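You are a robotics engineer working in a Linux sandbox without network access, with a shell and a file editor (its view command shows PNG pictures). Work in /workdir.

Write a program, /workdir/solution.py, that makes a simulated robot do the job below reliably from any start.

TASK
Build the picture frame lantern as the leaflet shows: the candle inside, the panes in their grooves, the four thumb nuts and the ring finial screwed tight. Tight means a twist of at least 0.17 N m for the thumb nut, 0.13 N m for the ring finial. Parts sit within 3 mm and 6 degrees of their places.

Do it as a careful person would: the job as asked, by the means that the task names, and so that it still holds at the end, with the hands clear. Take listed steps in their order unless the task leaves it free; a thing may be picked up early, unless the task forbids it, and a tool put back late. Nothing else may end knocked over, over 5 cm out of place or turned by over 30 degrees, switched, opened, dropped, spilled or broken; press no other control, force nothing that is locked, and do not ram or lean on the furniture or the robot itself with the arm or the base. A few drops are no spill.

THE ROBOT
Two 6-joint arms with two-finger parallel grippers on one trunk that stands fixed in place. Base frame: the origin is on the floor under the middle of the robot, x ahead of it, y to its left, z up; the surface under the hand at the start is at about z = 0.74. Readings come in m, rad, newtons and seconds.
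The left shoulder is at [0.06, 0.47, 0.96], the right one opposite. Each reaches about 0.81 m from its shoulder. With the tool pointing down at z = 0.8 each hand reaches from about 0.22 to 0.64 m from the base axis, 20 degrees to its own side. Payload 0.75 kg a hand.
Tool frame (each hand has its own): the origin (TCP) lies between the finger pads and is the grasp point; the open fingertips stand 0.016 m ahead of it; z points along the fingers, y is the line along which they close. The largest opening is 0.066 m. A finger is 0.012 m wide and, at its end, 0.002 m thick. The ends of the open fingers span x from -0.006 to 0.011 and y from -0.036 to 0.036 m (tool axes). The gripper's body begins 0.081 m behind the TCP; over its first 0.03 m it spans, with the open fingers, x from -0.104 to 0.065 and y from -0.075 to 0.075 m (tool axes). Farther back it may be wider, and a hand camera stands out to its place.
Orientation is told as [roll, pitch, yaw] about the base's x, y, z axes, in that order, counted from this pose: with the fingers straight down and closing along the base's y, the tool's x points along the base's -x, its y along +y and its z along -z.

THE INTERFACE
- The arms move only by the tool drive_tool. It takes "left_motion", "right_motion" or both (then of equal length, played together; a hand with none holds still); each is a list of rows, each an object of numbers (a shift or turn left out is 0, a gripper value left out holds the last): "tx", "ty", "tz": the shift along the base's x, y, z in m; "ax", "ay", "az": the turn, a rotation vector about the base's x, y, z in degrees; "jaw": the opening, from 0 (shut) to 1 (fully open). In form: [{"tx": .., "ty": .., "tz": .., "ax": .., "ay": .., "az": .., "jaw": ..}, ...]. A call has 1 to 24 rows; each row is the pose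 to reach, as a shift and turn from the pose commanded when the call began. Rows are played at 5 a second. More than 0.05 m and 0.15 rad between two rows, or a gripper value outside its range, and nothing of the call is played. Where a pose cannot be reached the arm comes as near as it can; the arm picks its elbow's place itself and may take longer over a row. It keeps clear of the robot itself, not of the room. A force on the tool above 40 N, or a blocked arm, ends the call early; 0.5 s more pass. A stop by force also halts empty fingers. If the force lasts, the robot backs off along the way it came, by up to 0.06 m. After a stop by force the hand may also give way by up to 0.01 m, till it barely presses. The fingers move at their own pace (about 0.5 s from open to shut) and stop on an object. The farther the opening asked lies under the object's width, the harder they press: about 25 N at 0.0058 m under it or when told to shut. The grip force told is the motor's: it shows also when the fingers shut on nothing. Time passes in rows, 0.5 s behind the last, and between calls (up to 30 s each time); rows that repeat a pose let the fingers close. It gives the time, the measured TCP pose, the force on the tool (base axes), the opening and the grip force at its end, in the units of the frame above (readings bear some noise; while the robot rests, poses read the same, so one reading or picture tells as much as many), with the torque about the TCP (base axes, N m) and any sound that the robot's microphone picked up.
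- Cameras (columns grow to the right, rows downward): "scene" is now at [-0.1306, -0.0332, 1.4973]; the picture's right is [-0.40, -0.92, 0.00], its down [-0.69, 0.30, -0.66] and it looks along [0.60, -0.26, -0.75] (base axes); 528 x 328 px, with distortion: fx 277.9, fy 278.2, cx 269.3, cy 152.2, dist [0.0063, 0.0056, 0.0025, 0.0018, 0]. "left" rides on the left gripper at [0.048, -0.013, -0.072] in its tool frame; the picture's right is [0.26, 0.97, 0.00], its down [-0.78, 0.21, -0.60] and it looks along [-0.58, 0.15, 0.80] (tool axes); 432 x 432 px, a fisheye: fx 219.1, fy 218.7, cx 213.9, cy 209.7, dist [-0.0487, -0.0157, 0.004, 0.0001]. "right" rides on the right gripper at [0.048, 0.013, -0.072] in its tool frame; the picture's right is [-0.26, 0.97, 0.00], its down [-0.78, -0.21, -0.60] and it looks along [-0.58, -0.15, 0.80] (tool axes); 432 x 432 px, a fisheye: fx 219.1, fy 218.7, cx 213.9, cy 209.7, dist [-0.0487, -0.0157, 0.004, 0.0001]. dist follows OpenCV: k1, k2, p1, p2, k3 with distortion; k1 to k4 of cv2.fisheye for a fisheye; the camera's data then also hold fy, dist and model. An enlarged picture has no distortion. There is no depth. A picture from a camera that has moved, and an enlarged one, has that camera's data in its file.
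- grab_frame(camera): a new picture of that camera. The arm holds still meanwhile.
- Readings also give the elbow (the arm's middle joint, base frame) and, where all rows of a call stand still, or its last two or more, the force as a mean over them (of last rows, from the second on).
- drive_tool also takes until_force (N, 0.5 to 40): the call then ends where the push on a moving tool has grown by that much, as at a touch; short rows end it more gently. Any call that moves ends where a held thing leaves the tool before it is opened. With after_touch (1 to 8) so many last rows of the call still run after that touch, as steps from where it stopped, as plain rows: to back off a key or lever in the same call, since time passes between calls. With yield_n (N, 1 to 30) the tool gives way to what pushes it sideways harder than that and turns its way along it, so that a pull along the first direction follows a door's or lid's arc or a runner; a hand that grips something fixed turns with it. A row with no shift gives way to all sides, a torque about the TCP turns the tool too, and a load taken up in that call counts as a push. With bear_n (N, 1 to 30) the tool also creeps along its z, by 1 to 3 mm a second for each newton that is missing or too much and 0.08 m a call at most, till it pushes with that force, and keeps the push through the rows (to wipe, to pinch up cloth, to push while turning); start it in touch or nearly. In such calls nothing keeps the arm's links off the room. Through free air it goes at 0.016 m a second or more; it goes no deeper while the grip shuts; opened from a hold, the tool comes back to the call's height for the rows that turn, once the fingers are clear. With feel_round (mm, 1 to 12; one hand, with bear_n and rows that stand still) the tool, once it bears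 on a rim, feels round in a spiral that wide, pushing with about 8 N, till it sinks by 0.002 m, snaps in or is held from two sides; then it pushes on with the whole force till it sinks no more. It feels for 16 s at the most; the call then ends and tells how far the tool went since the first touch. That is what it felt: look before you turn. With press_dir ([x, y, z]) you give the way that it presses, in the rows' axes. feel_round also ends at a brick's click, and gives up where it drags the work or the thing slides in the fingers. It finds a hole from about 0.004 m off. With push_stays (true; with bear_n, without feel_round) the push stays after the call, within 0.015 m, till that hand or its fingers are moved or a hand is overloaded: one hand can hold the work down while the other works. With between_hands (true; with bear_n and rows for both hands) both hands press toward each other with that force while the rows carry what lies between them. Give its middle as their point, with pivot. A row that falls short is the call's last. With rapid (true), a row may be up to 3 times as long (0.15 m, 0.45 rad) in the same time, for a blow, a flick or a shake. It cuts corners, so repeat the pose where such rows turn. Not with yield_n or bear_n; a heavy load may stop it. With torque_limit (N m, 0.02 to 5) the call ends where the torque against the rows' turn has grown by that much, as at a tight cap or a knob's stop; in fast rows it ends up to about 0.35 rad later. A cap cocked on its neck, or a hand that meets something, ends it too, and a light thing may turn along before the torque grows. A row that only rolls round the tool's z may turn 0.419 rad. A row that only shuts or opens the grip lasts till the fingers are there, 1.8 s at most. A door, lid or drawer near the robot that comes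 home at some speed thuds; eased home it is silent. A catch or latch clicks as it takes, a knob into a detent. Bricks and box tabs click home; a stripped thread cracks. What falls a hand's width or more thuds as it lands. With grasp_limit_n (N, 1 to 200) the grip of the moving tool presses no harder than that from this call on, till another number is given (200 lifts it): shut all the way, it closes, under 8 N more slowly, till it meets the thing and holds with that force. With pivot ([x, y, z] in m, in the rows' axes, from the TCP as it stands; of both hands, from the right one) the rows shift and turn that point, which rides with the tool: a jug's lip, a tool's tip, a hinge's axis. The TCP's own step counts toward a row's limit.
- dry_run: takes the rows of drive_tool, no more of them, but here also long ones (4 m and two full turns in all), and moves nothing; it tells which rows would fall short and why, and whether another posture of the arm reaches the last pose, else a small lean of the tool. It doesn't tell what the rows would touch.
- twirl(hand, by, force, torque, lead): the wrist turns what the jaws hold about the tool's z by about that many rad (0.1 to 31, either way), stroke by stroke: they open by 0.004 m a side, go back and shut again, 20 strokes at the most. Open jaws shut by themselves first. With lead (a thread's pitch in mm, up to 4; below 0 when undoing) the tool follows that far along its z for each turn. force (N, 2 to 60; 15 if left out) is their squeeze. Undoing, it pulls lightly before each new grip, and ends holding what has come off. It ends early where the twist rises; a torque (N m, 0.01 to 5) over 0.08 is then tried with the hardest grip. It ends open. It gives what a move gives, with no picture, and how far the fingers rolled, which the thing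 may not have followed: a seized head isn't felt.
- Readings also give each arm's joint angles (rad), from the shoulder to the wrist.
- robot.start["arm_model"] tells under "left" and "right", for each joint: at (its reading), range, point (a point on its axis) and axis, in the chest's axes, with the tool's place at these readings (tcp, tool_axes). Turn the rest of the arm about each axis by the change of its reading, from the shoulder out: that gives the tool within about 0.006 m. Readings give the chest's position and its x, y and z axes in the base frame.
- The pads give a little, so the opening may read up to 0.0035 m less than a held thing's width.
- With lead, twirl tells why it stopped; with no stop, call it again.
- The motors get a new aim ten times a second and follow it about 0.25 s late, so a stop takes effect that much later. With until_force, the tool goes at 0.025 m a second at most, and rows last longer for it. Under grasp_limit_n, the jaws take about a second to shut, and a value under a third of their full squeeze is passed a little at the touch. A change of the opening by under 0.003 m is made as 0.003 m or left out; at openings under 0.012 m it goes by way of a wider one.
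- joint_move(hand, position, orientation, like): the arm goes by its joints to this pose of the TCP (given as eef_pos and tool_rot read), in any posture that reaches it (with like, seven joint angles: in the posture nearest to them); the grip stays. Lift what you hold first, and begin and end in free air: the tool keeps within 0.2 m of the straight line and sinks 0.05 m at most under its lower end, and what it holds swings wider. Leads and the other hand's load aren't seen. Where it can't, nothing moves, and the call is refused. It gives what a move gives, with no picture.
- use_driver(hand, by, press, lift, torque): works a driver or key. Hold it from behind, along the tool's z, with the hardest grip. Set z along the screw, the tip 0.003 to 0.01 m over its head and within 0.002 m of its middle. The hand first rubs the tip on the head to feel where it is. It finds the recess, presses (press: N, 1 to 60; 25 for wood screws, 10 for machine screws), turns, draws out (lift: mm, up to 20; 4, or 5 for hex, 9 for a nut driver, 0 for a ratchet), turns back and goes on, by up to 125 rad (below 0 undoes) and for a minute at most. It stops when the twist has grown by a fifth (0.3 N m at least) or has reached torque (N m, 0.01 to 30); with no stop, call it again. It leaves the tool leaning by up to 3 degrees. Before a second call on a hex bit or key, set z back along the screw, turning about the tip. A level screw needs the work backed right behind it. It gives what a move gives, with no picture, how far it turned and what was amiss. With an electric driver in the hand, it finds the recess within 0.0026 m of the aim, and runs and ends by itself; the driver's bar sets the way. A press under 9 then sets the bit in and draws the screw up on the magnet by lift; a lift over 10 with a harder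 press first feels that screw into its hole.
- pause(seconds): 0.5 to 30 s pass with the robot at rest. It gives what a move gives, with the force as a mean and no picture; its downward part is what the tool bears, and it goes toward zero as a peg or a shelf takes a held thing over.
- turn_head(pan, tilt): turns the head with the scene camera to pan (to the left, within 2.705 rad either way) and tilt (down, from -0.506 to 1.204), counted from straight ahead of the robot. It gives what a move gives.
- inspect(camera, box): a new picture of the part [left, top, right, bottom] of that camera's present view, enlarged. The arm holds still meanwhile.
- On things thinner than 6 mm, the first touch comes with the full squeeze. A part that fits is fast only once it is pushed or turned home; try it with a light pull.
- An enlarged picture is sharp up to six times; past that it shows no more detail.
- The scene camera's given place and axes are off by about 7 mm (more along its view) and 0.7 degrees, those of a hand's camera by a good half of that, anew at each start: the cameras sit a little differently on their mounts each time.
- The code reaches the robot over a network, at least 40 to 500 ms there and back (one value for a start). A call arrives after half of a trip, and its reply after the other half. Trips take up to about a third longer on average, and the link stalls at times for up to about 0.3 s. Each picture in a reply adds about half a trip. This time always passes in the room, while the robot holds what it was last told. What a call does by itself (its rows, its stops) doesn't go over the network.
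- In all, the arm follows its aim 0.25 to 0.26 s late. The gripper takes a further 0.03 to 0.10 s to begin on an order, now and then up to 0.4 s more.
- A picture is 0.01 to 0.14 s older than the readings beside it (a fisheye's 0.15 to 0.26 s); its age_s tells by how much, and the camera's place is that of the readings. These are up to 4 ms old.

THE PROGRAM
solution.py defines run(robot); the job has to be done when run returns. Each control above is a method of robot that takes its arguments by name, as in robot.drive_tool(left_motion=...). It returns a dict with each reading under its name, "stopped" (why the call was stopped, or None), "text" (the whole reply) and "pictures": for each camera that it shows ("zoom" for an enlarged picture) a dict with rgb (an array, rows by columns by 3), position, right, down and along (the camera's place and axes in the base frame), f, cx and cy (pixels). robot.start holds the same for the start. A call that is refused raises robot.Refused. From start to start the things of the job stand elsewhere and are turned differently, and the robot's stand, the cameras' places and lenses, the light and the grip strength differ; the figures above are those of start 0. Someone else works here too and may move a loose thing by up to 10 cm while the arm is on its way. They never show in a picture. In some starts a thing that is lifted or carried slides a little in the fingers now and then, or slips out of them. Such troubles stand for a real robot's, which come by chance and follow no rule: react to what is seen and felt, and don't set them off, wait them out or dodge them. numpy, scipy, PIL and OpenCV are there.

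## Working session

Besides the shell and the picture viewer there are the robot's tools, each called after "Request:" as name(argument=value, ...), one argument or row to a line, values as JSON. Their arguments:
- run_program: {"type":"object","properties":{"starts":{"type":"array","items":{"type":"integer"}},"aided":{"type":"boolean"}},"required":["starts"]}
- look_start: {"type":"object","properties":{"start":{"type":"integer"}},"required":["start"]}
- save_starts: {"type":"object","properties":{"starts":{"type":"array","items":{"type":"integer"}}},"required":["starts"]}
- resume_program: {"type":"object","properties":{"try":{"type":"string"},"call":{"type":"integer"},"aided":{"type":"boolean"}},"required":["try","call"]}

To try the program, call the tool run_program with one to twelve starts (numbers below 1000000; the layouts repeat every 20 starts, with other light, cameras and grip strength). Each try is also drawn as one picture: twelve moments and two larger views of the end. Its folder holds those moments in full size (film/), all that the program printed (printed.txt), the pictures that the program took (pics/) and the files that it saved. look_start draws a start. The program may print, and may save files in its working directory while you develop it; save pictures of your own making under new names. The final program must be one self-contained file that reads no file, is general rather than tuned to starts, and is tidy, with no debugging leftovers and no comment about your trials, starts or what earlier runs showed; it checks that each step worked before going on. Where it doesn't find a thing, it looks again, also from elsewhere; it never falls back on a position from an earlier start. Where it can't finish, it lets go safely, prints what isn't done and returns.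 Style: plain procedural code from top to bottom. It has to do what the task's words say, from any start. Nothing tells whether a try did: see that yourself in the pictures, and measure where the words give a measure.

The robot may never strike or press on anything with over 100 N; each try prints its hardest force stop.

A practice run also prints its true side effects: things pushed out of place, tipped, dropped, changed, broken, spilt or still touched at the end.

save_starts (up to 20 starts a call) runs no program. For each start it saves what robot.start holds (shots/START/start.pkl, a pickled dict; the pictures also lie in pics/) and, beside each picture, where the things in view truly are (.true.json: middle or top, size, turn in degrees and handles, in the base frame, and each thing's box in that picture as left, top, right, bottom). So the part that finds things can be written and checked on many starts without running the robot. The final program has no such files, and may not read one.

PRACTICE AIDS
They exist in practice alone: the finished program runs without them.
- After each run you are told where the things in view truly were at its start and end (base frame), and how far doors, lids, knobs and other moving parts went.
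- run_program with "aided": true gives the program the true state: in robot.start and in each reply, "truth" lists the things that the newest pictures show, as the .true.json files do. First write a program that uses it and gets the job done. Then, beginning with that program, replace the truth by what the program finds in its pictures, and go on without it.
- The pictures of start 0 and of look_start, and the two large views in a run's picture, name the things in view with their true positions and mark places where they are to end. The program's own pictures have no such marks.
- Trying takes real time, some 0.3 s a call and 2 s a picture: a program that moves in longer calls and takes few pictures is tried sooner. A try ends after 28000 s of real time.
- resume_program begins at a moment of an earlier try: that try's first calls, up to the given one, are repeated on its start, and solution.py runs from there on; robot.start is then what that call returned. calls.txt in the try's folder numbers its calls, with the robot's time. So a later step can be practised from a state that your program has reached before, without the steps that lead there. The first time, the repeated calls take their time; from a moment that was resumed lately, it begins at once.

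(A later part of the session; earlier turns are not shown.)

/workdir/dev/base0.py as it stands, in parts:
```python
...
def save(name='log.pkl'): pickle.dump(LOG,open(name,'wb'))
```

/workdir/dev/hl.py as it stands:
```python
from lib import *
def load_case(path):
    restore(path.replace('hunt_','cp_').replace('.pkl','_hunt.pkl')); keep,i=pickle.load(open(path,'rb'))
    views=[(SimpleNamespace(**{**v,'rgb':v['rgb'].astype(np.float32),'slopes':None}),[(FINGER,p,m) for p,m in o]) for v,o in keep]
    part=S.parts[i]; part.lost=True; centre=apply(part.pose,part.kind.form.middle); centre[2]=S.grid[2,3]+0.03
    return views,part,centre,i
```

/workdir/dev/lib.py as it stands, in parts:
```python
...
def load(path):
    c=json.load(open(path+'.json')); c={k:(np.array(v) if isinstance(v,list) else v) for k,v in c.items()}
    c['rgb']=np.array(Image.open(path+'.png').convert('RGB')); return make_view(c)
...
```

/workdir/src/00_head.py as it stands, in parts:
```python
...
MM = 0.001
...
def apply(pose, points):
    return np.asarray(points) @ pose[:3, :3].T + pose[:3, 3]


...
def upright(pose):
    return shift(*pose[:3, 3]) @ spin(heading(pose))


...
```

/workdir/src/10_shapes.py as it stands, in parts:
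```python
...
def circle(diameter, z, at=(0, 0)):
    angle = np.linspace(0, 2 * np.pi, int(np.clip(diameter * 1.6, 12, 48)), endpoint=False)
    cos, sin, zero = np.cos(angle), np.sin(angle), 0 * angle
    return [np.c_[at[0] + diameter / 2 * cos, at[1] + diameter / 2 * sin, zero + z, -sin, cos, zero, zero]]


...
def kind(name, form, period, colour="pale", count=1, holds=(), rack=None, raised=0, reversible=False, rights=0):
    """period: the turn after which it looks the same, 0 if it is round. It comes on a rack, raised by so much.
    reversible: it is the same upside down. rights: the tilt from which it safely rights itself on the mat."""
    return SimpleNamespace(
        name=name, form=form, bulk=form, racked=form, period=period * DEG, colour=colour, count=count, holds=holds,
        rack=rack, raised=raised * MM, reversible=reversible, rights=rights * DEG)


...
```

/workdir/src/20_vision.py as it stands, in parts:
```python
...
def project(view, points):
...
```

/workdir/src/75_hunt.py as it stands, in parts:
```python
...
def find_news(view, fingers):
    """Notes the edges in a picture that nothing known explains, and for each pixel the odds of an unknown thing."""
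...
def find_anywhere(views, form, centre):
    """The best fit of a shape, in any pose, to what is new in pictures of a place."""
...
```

View /tmp/m0.png

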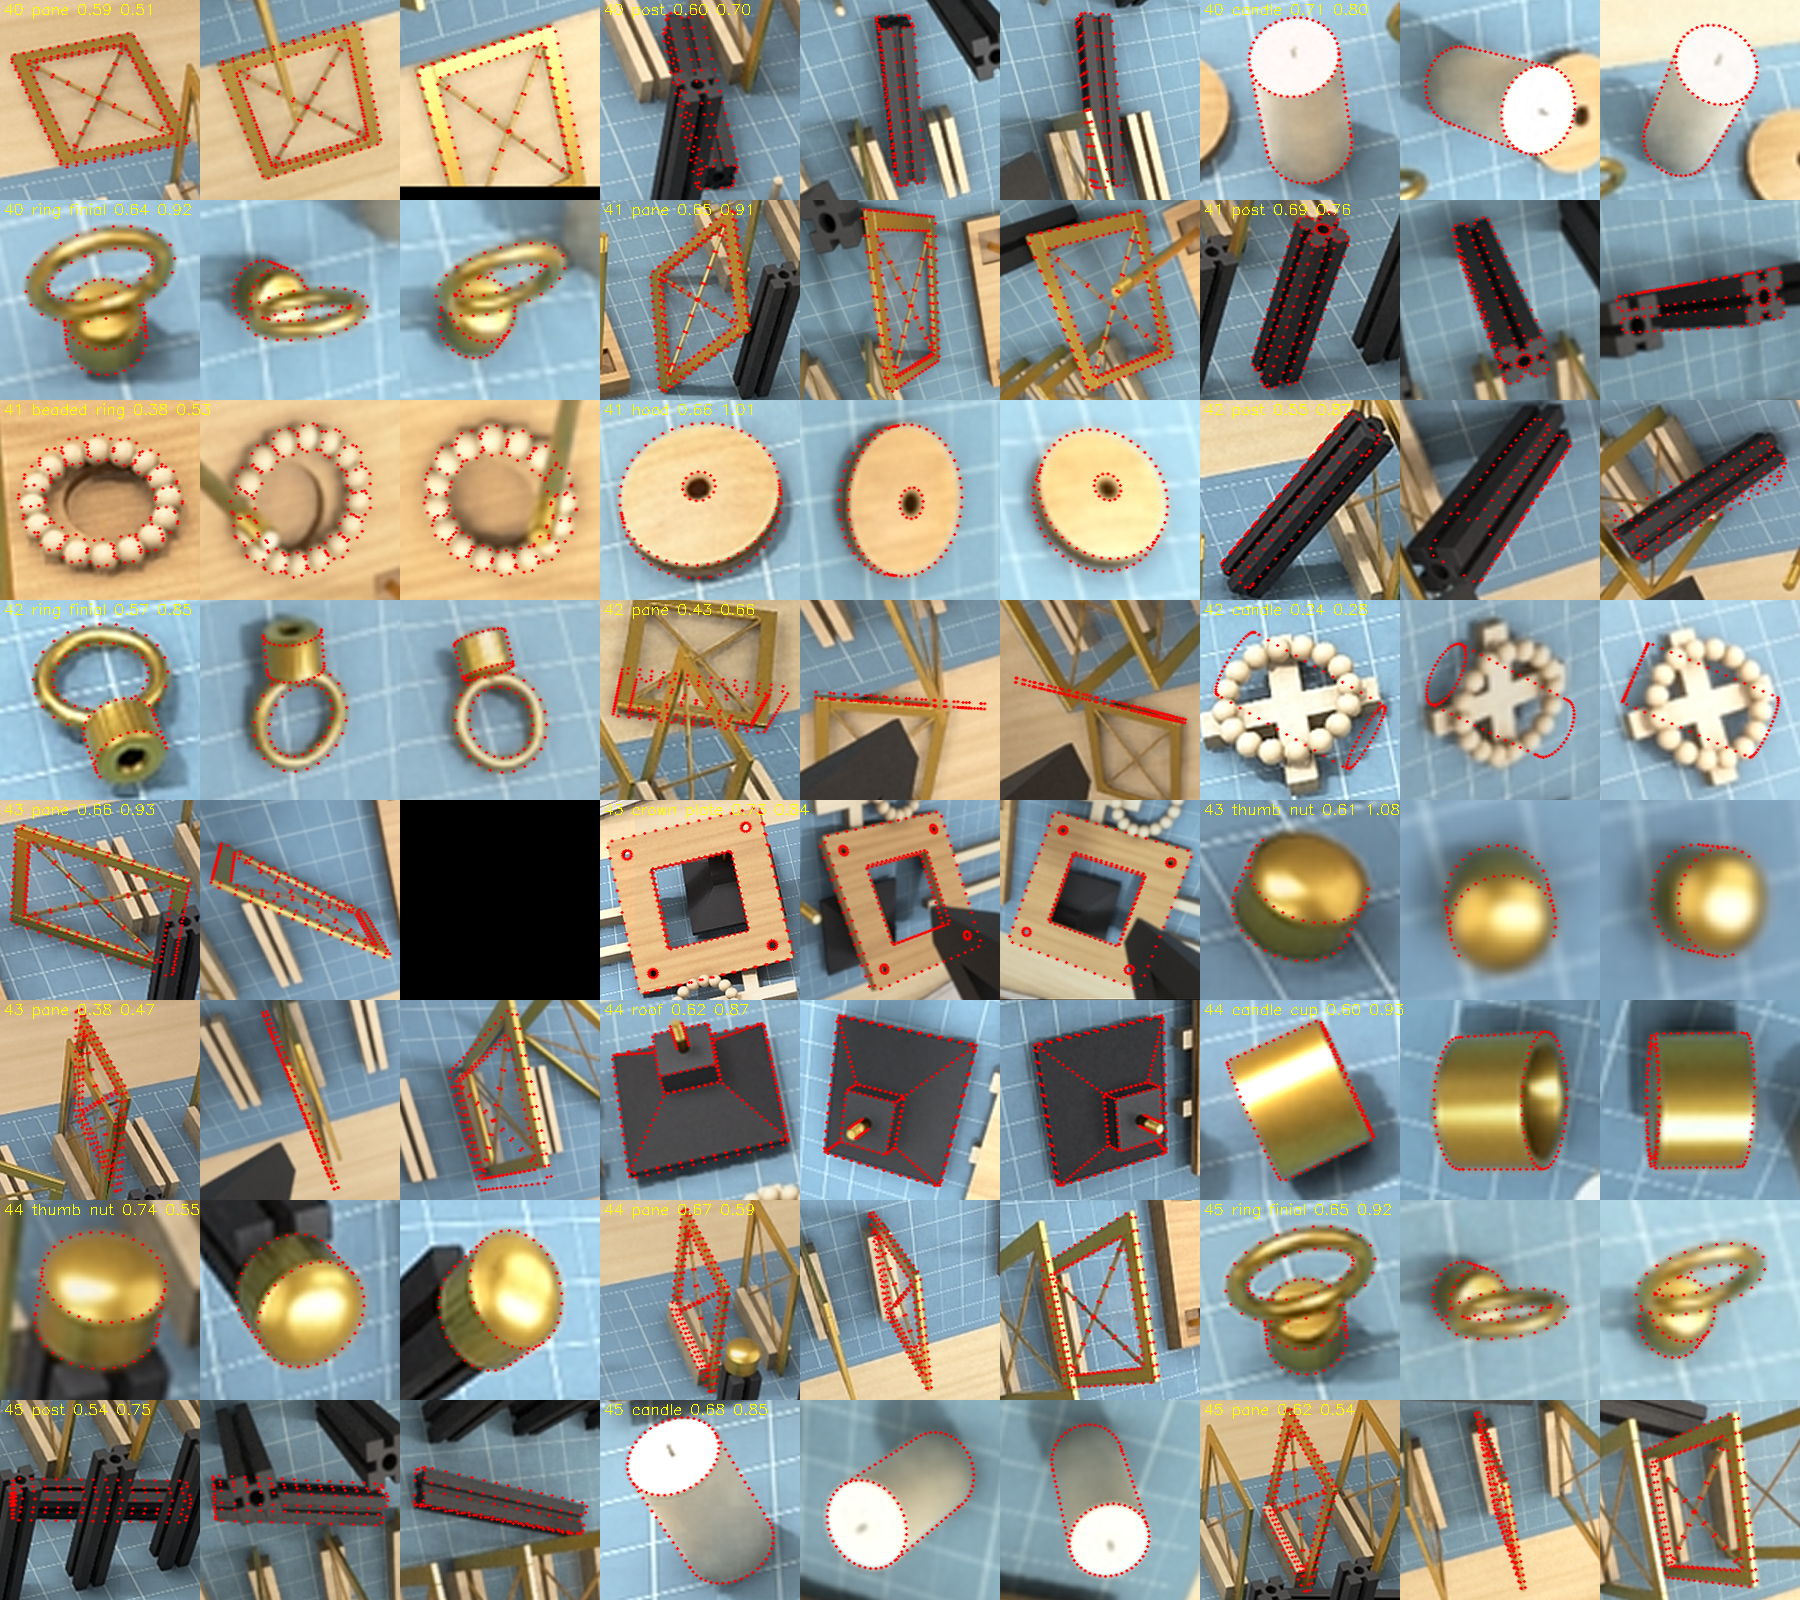

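View /tmp/m1.png

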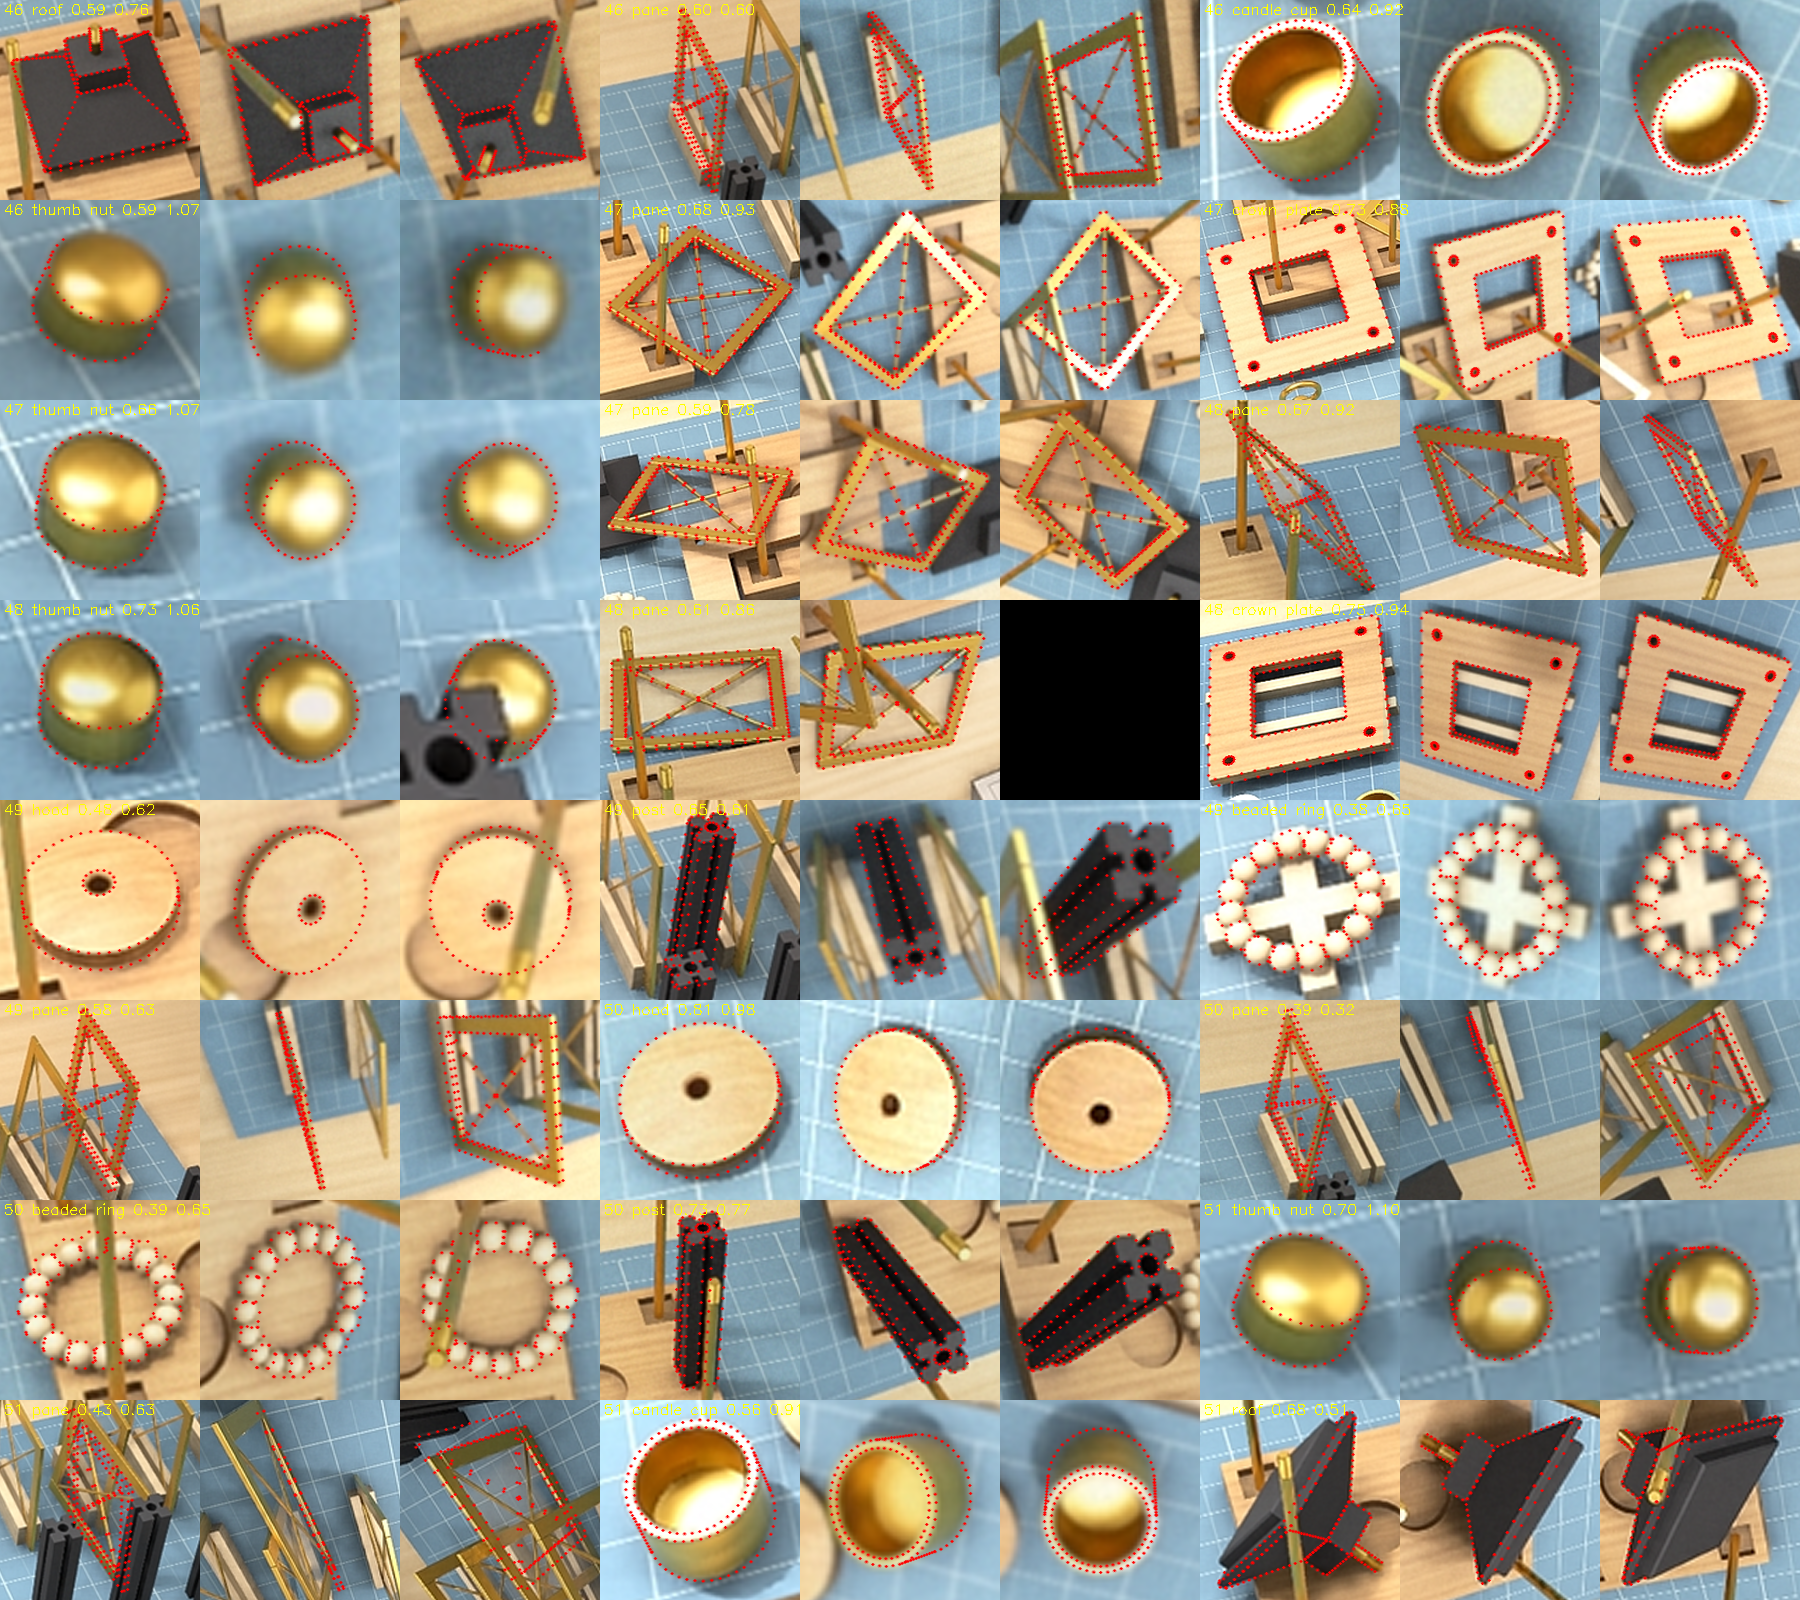

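```bash
cd /workdir; grep -h -B3 "left the tool" runs/0{2,3}*/log.txt | cut -c1-220 | tail -60; grep -c "left the tool" runs/0{2,3}*/log.txt | grep -v ":0"
```

```text
[390 585s] look [-0.13  0.03  0.22  0.41 -0.13  0.48] 4451 0.06
[391 585s] fit pane [0.57] [ 0.58 -0.01  0.   -0.05  0.86  5.95]
[391 585s] grip [-0.69 -0.13  0.47  2.88 -0.87 -5.03]
[393 592s] REPLY drive_tool stopped in row 16 (right hand): the held thing left the tool; the commanded pose is now the measured one time_s: 591.6 |  None
--
[469 855s] look [ 0.49  0.17 -0.05  0.4  -0.07  0.2 ] 1219 0.04
[470 855s] fit crown plate [0.88] [-0.01 -0.43  0.08 -2.21  1.51  1.41]
[470 855s] grip [ 0.39 -0.   -1.02  6.13  2.23  1.33]
[472 863s] REPLY drive_tool stopped in row 14 (left hand): the held thing left the tool; the commanded pose is now the measured one time_s: 862.6 |  None
--
[246 416s] look [-0.46 -0.06  0.43 -0.63  0.39 -0.27] 4488 0.05
[247 416s] fit post [0.64] [ 0.29 -0.05 -0.04 -7.01 -4.47  5.43]
[247 416s] grip [0.2  0.15 0.48 3.55 2.63 2.  ]
[249 421s] REPLY drive_tool stopped in row 4 (right hand): the held thing left the tool; the commanded pose is now the measured one time_s: 420.9 |  None
--
[565 969s] HEIGHT [   3.24   -3.76    0.86    0.51    0.43 -684.04]
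[566 972s] settle 0 [ 0.04  1.34  0.86  2.07 -0.93  2.45] [ 1.73  3.61 -9.92 -1.09  5.81  2.75]
[567 974s] settle 1 [ 0.06 -0.14  0.82  4.2   2.21  0.04] [ 0.51  2.57 -9.61  1.71  5.94  1.28]
[569 981s] REPLY drive_tool ["right joints allow a turn about the tool's z of: [0.873, -5.061]", 'stopped in row 13 (right hand): the held thing left the tool; the commanded pose is now the measured one']
runs/024_start3/log.txt:1
runs/025_start2/log.txt:1
runs/025_start5/log.txt:1
runs/034_start25/log.txt:1
```

```bash
cd /workdir; python3 - <<'EOF'
import pickle,glob
f=glob.glob('runs/037*/body.pkl')[0]
d=pickle.load(open(f,'rb'))
for n,y,l,t in d[:15]:
    print(n,y,l,t[:330].replace('\n',' | '))
EOF
```

```text
left -0.45 0 left hand would fall short: row 8, 9, 10, 11, 12, 13, 14, 15 (row 8: the arm would meet the robot's body; short by 0.004 m and 0.0 rad; no clear posture reaches the last pose from here)
left -0.45 30 left hand would fall short: row 13, 14, 15 (row 13: the arm would meet the robot's body; short by 0.009 m and 0.0 rad; no clear posture reaches the last pose from here)
left -0.45 -30 left hand would fall short: row 1, 2, 3, 4, 5, 6, 7, 8, 9, 10, 11, 12, 13, 14, 15 (row 1: the arm can't take that pose from this posture; short by 0.055 m and 0.105 rad; no clear posture reaches the last pose from here)
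left -0.3 0 left hand would fall short: row 8, 9, 10, 11, 12, 13, 14, 15 (row 8: the arm would meet the robot's body; short by 0.004 m and 0.0 rad; no clear posture reaches the last pose from here)
left -0.3 30 left hand would fall short: row 13, 14, 15 (row 13: the arm would meet the robot's body; short by 0.009 m and 0.0 rad; no clear posture reaches the last pose from here)
left -0.3 -30 left hand would fall short: row 4, 5, 6, 7, 8, 9, 10, 11, 12, 13, 14, 15 (row 4: the arm would meet the robot's body; short by 0.006 m and 0.0 rad; no clear posture reaches the last pose from here)
left -0.15 0 left hand would fall short: row 8, 9, 10, 11, 12, 13, 14, 15 (row 8: the arm would meet the robot's body; short by 0.004 m and 0.0 rad; no clear posture reaches the last pose from here)
left -0.15 30 left hand would fall short: row 13, 14, 15 (row 13: the arm would meet the robot's body; short by 0.009 m and 0.0 rad; no clear posture reaches the last pose from here)
left -0.15 -30 left hand would fall short: row 4, 5, 6, 7, 8, 9, 10, 11, 12, 13, 14, 15 (row 4: the arm would meet the robot's body; short by 0.006 m and 0.0 rad; no clear posture reaches the last pose from here)
left 0 0 left hand would fall short: row 8, 9, 10, 11, 12, 13, 14, 15 (row 8: the arm would meet the robot's body; short by 0.004 m and 0.0 rad; no clear posture reaches the last pose from here)
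left 0 30 left hand would fall short: row 13, 14, 15 (row 13: the arm would meet the robot's body; short by 0.009 m and 0.0 rad; no clear posture reaches the last pose from here)
left 0 -30 left hand would fall short: row 4, 5, 6, 7, 8, 9, 10, 11, 12, 13, 14, 15 (row 4: the arm would meet the robot's body; short by 0.005 m and 0.0 rad; no clear posture reaches the last pose from here)
left 0.15 0 left hand would fall short: row 1, 2, 3, 4, 5, 6, 7, 8, 9, 10, 11, 12, 13, 14, 15 (row 1: joint 2 at its end (1 is at the shoulder); short by 0.074 m and 0.0 rad; no clear posture reaches the last pose from here)
left 0.15 30 left hand would fall short: row 1, 2, 3, 4, 5, 6, 7, 8, 9, 10, 11, 12, 13, 14, 15 (row 1: joint 2 at its end (1 is at the shoulder); short by 0.124 m and 0.087 rad; no clear posture reaches the last pose from here)
left 0.15 -30 left hand would fall short: row 1, 2, 3, 4, 5, 6, 7, 8, 9, 10, 11, 12, 13, 14, 15 (row 1: joint 2 at its end (1 is at the shoulder); short by 0.044 m and 0.035 rad; no clear posture reaches the last pose from here)
```

```bash
cd /workdir; cat dev/sub.py; cat > dev/t13.py <<'EOF'
from hl import *
ims=[]
for path in ['/workdir/runs/037_start40/hunt_0188.pkl','/workdir/runs/037_start45/hunt_0182.pkl']:
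    views,part,centre,i=load_case(path)
    for v,f in views: find_news(v,f)
    fit=max(find_anywhere(views,part.kind.form,centre),key=lambda f:f.novelty*f.share)
    pose=upright(fit.pose) if fit.pose[2,2]>0 else None
    row=[]
    for v,f in views:
        c=project(v,apply(pose,[0,0,0.059])); k=10
        M=np.c_[np.eye(2)*k,150-k*c]; im=cv2.warpAffine(v.rgb.clip(0,255).astype(np.uint8),M,(300,300),flags=cv2.INTER_CUBIC)
        for z in (59,63,67):
            u=project(v,apply(pose,[0,0,z*MM]))*k+M[:,2]; cv2.circle(im,(int(u[0]),int(u[1])),2,(255,0,0),-1)
        row.append(im)
    ims.append(np.concatenate(row,1))
Image.fromarray(np.concatenate(ims)).save('/tmp/m.png')
EOF
cd dev; python3 t13.py
```

```text
def sub(path,a,b,count=1):
    path='/workdir/'+path; s=open(path).read(); assert a in s,(path,a); open(path,'w').write(s.replace(a,b,count))
def between(path,a,b,new):
    path='/workdir/'+path; s=open(path).read(); i=s.index(a); j=s.index(b,i) if b else len(s); open(path,'w').write(s[:i]+new+s[j:])
```

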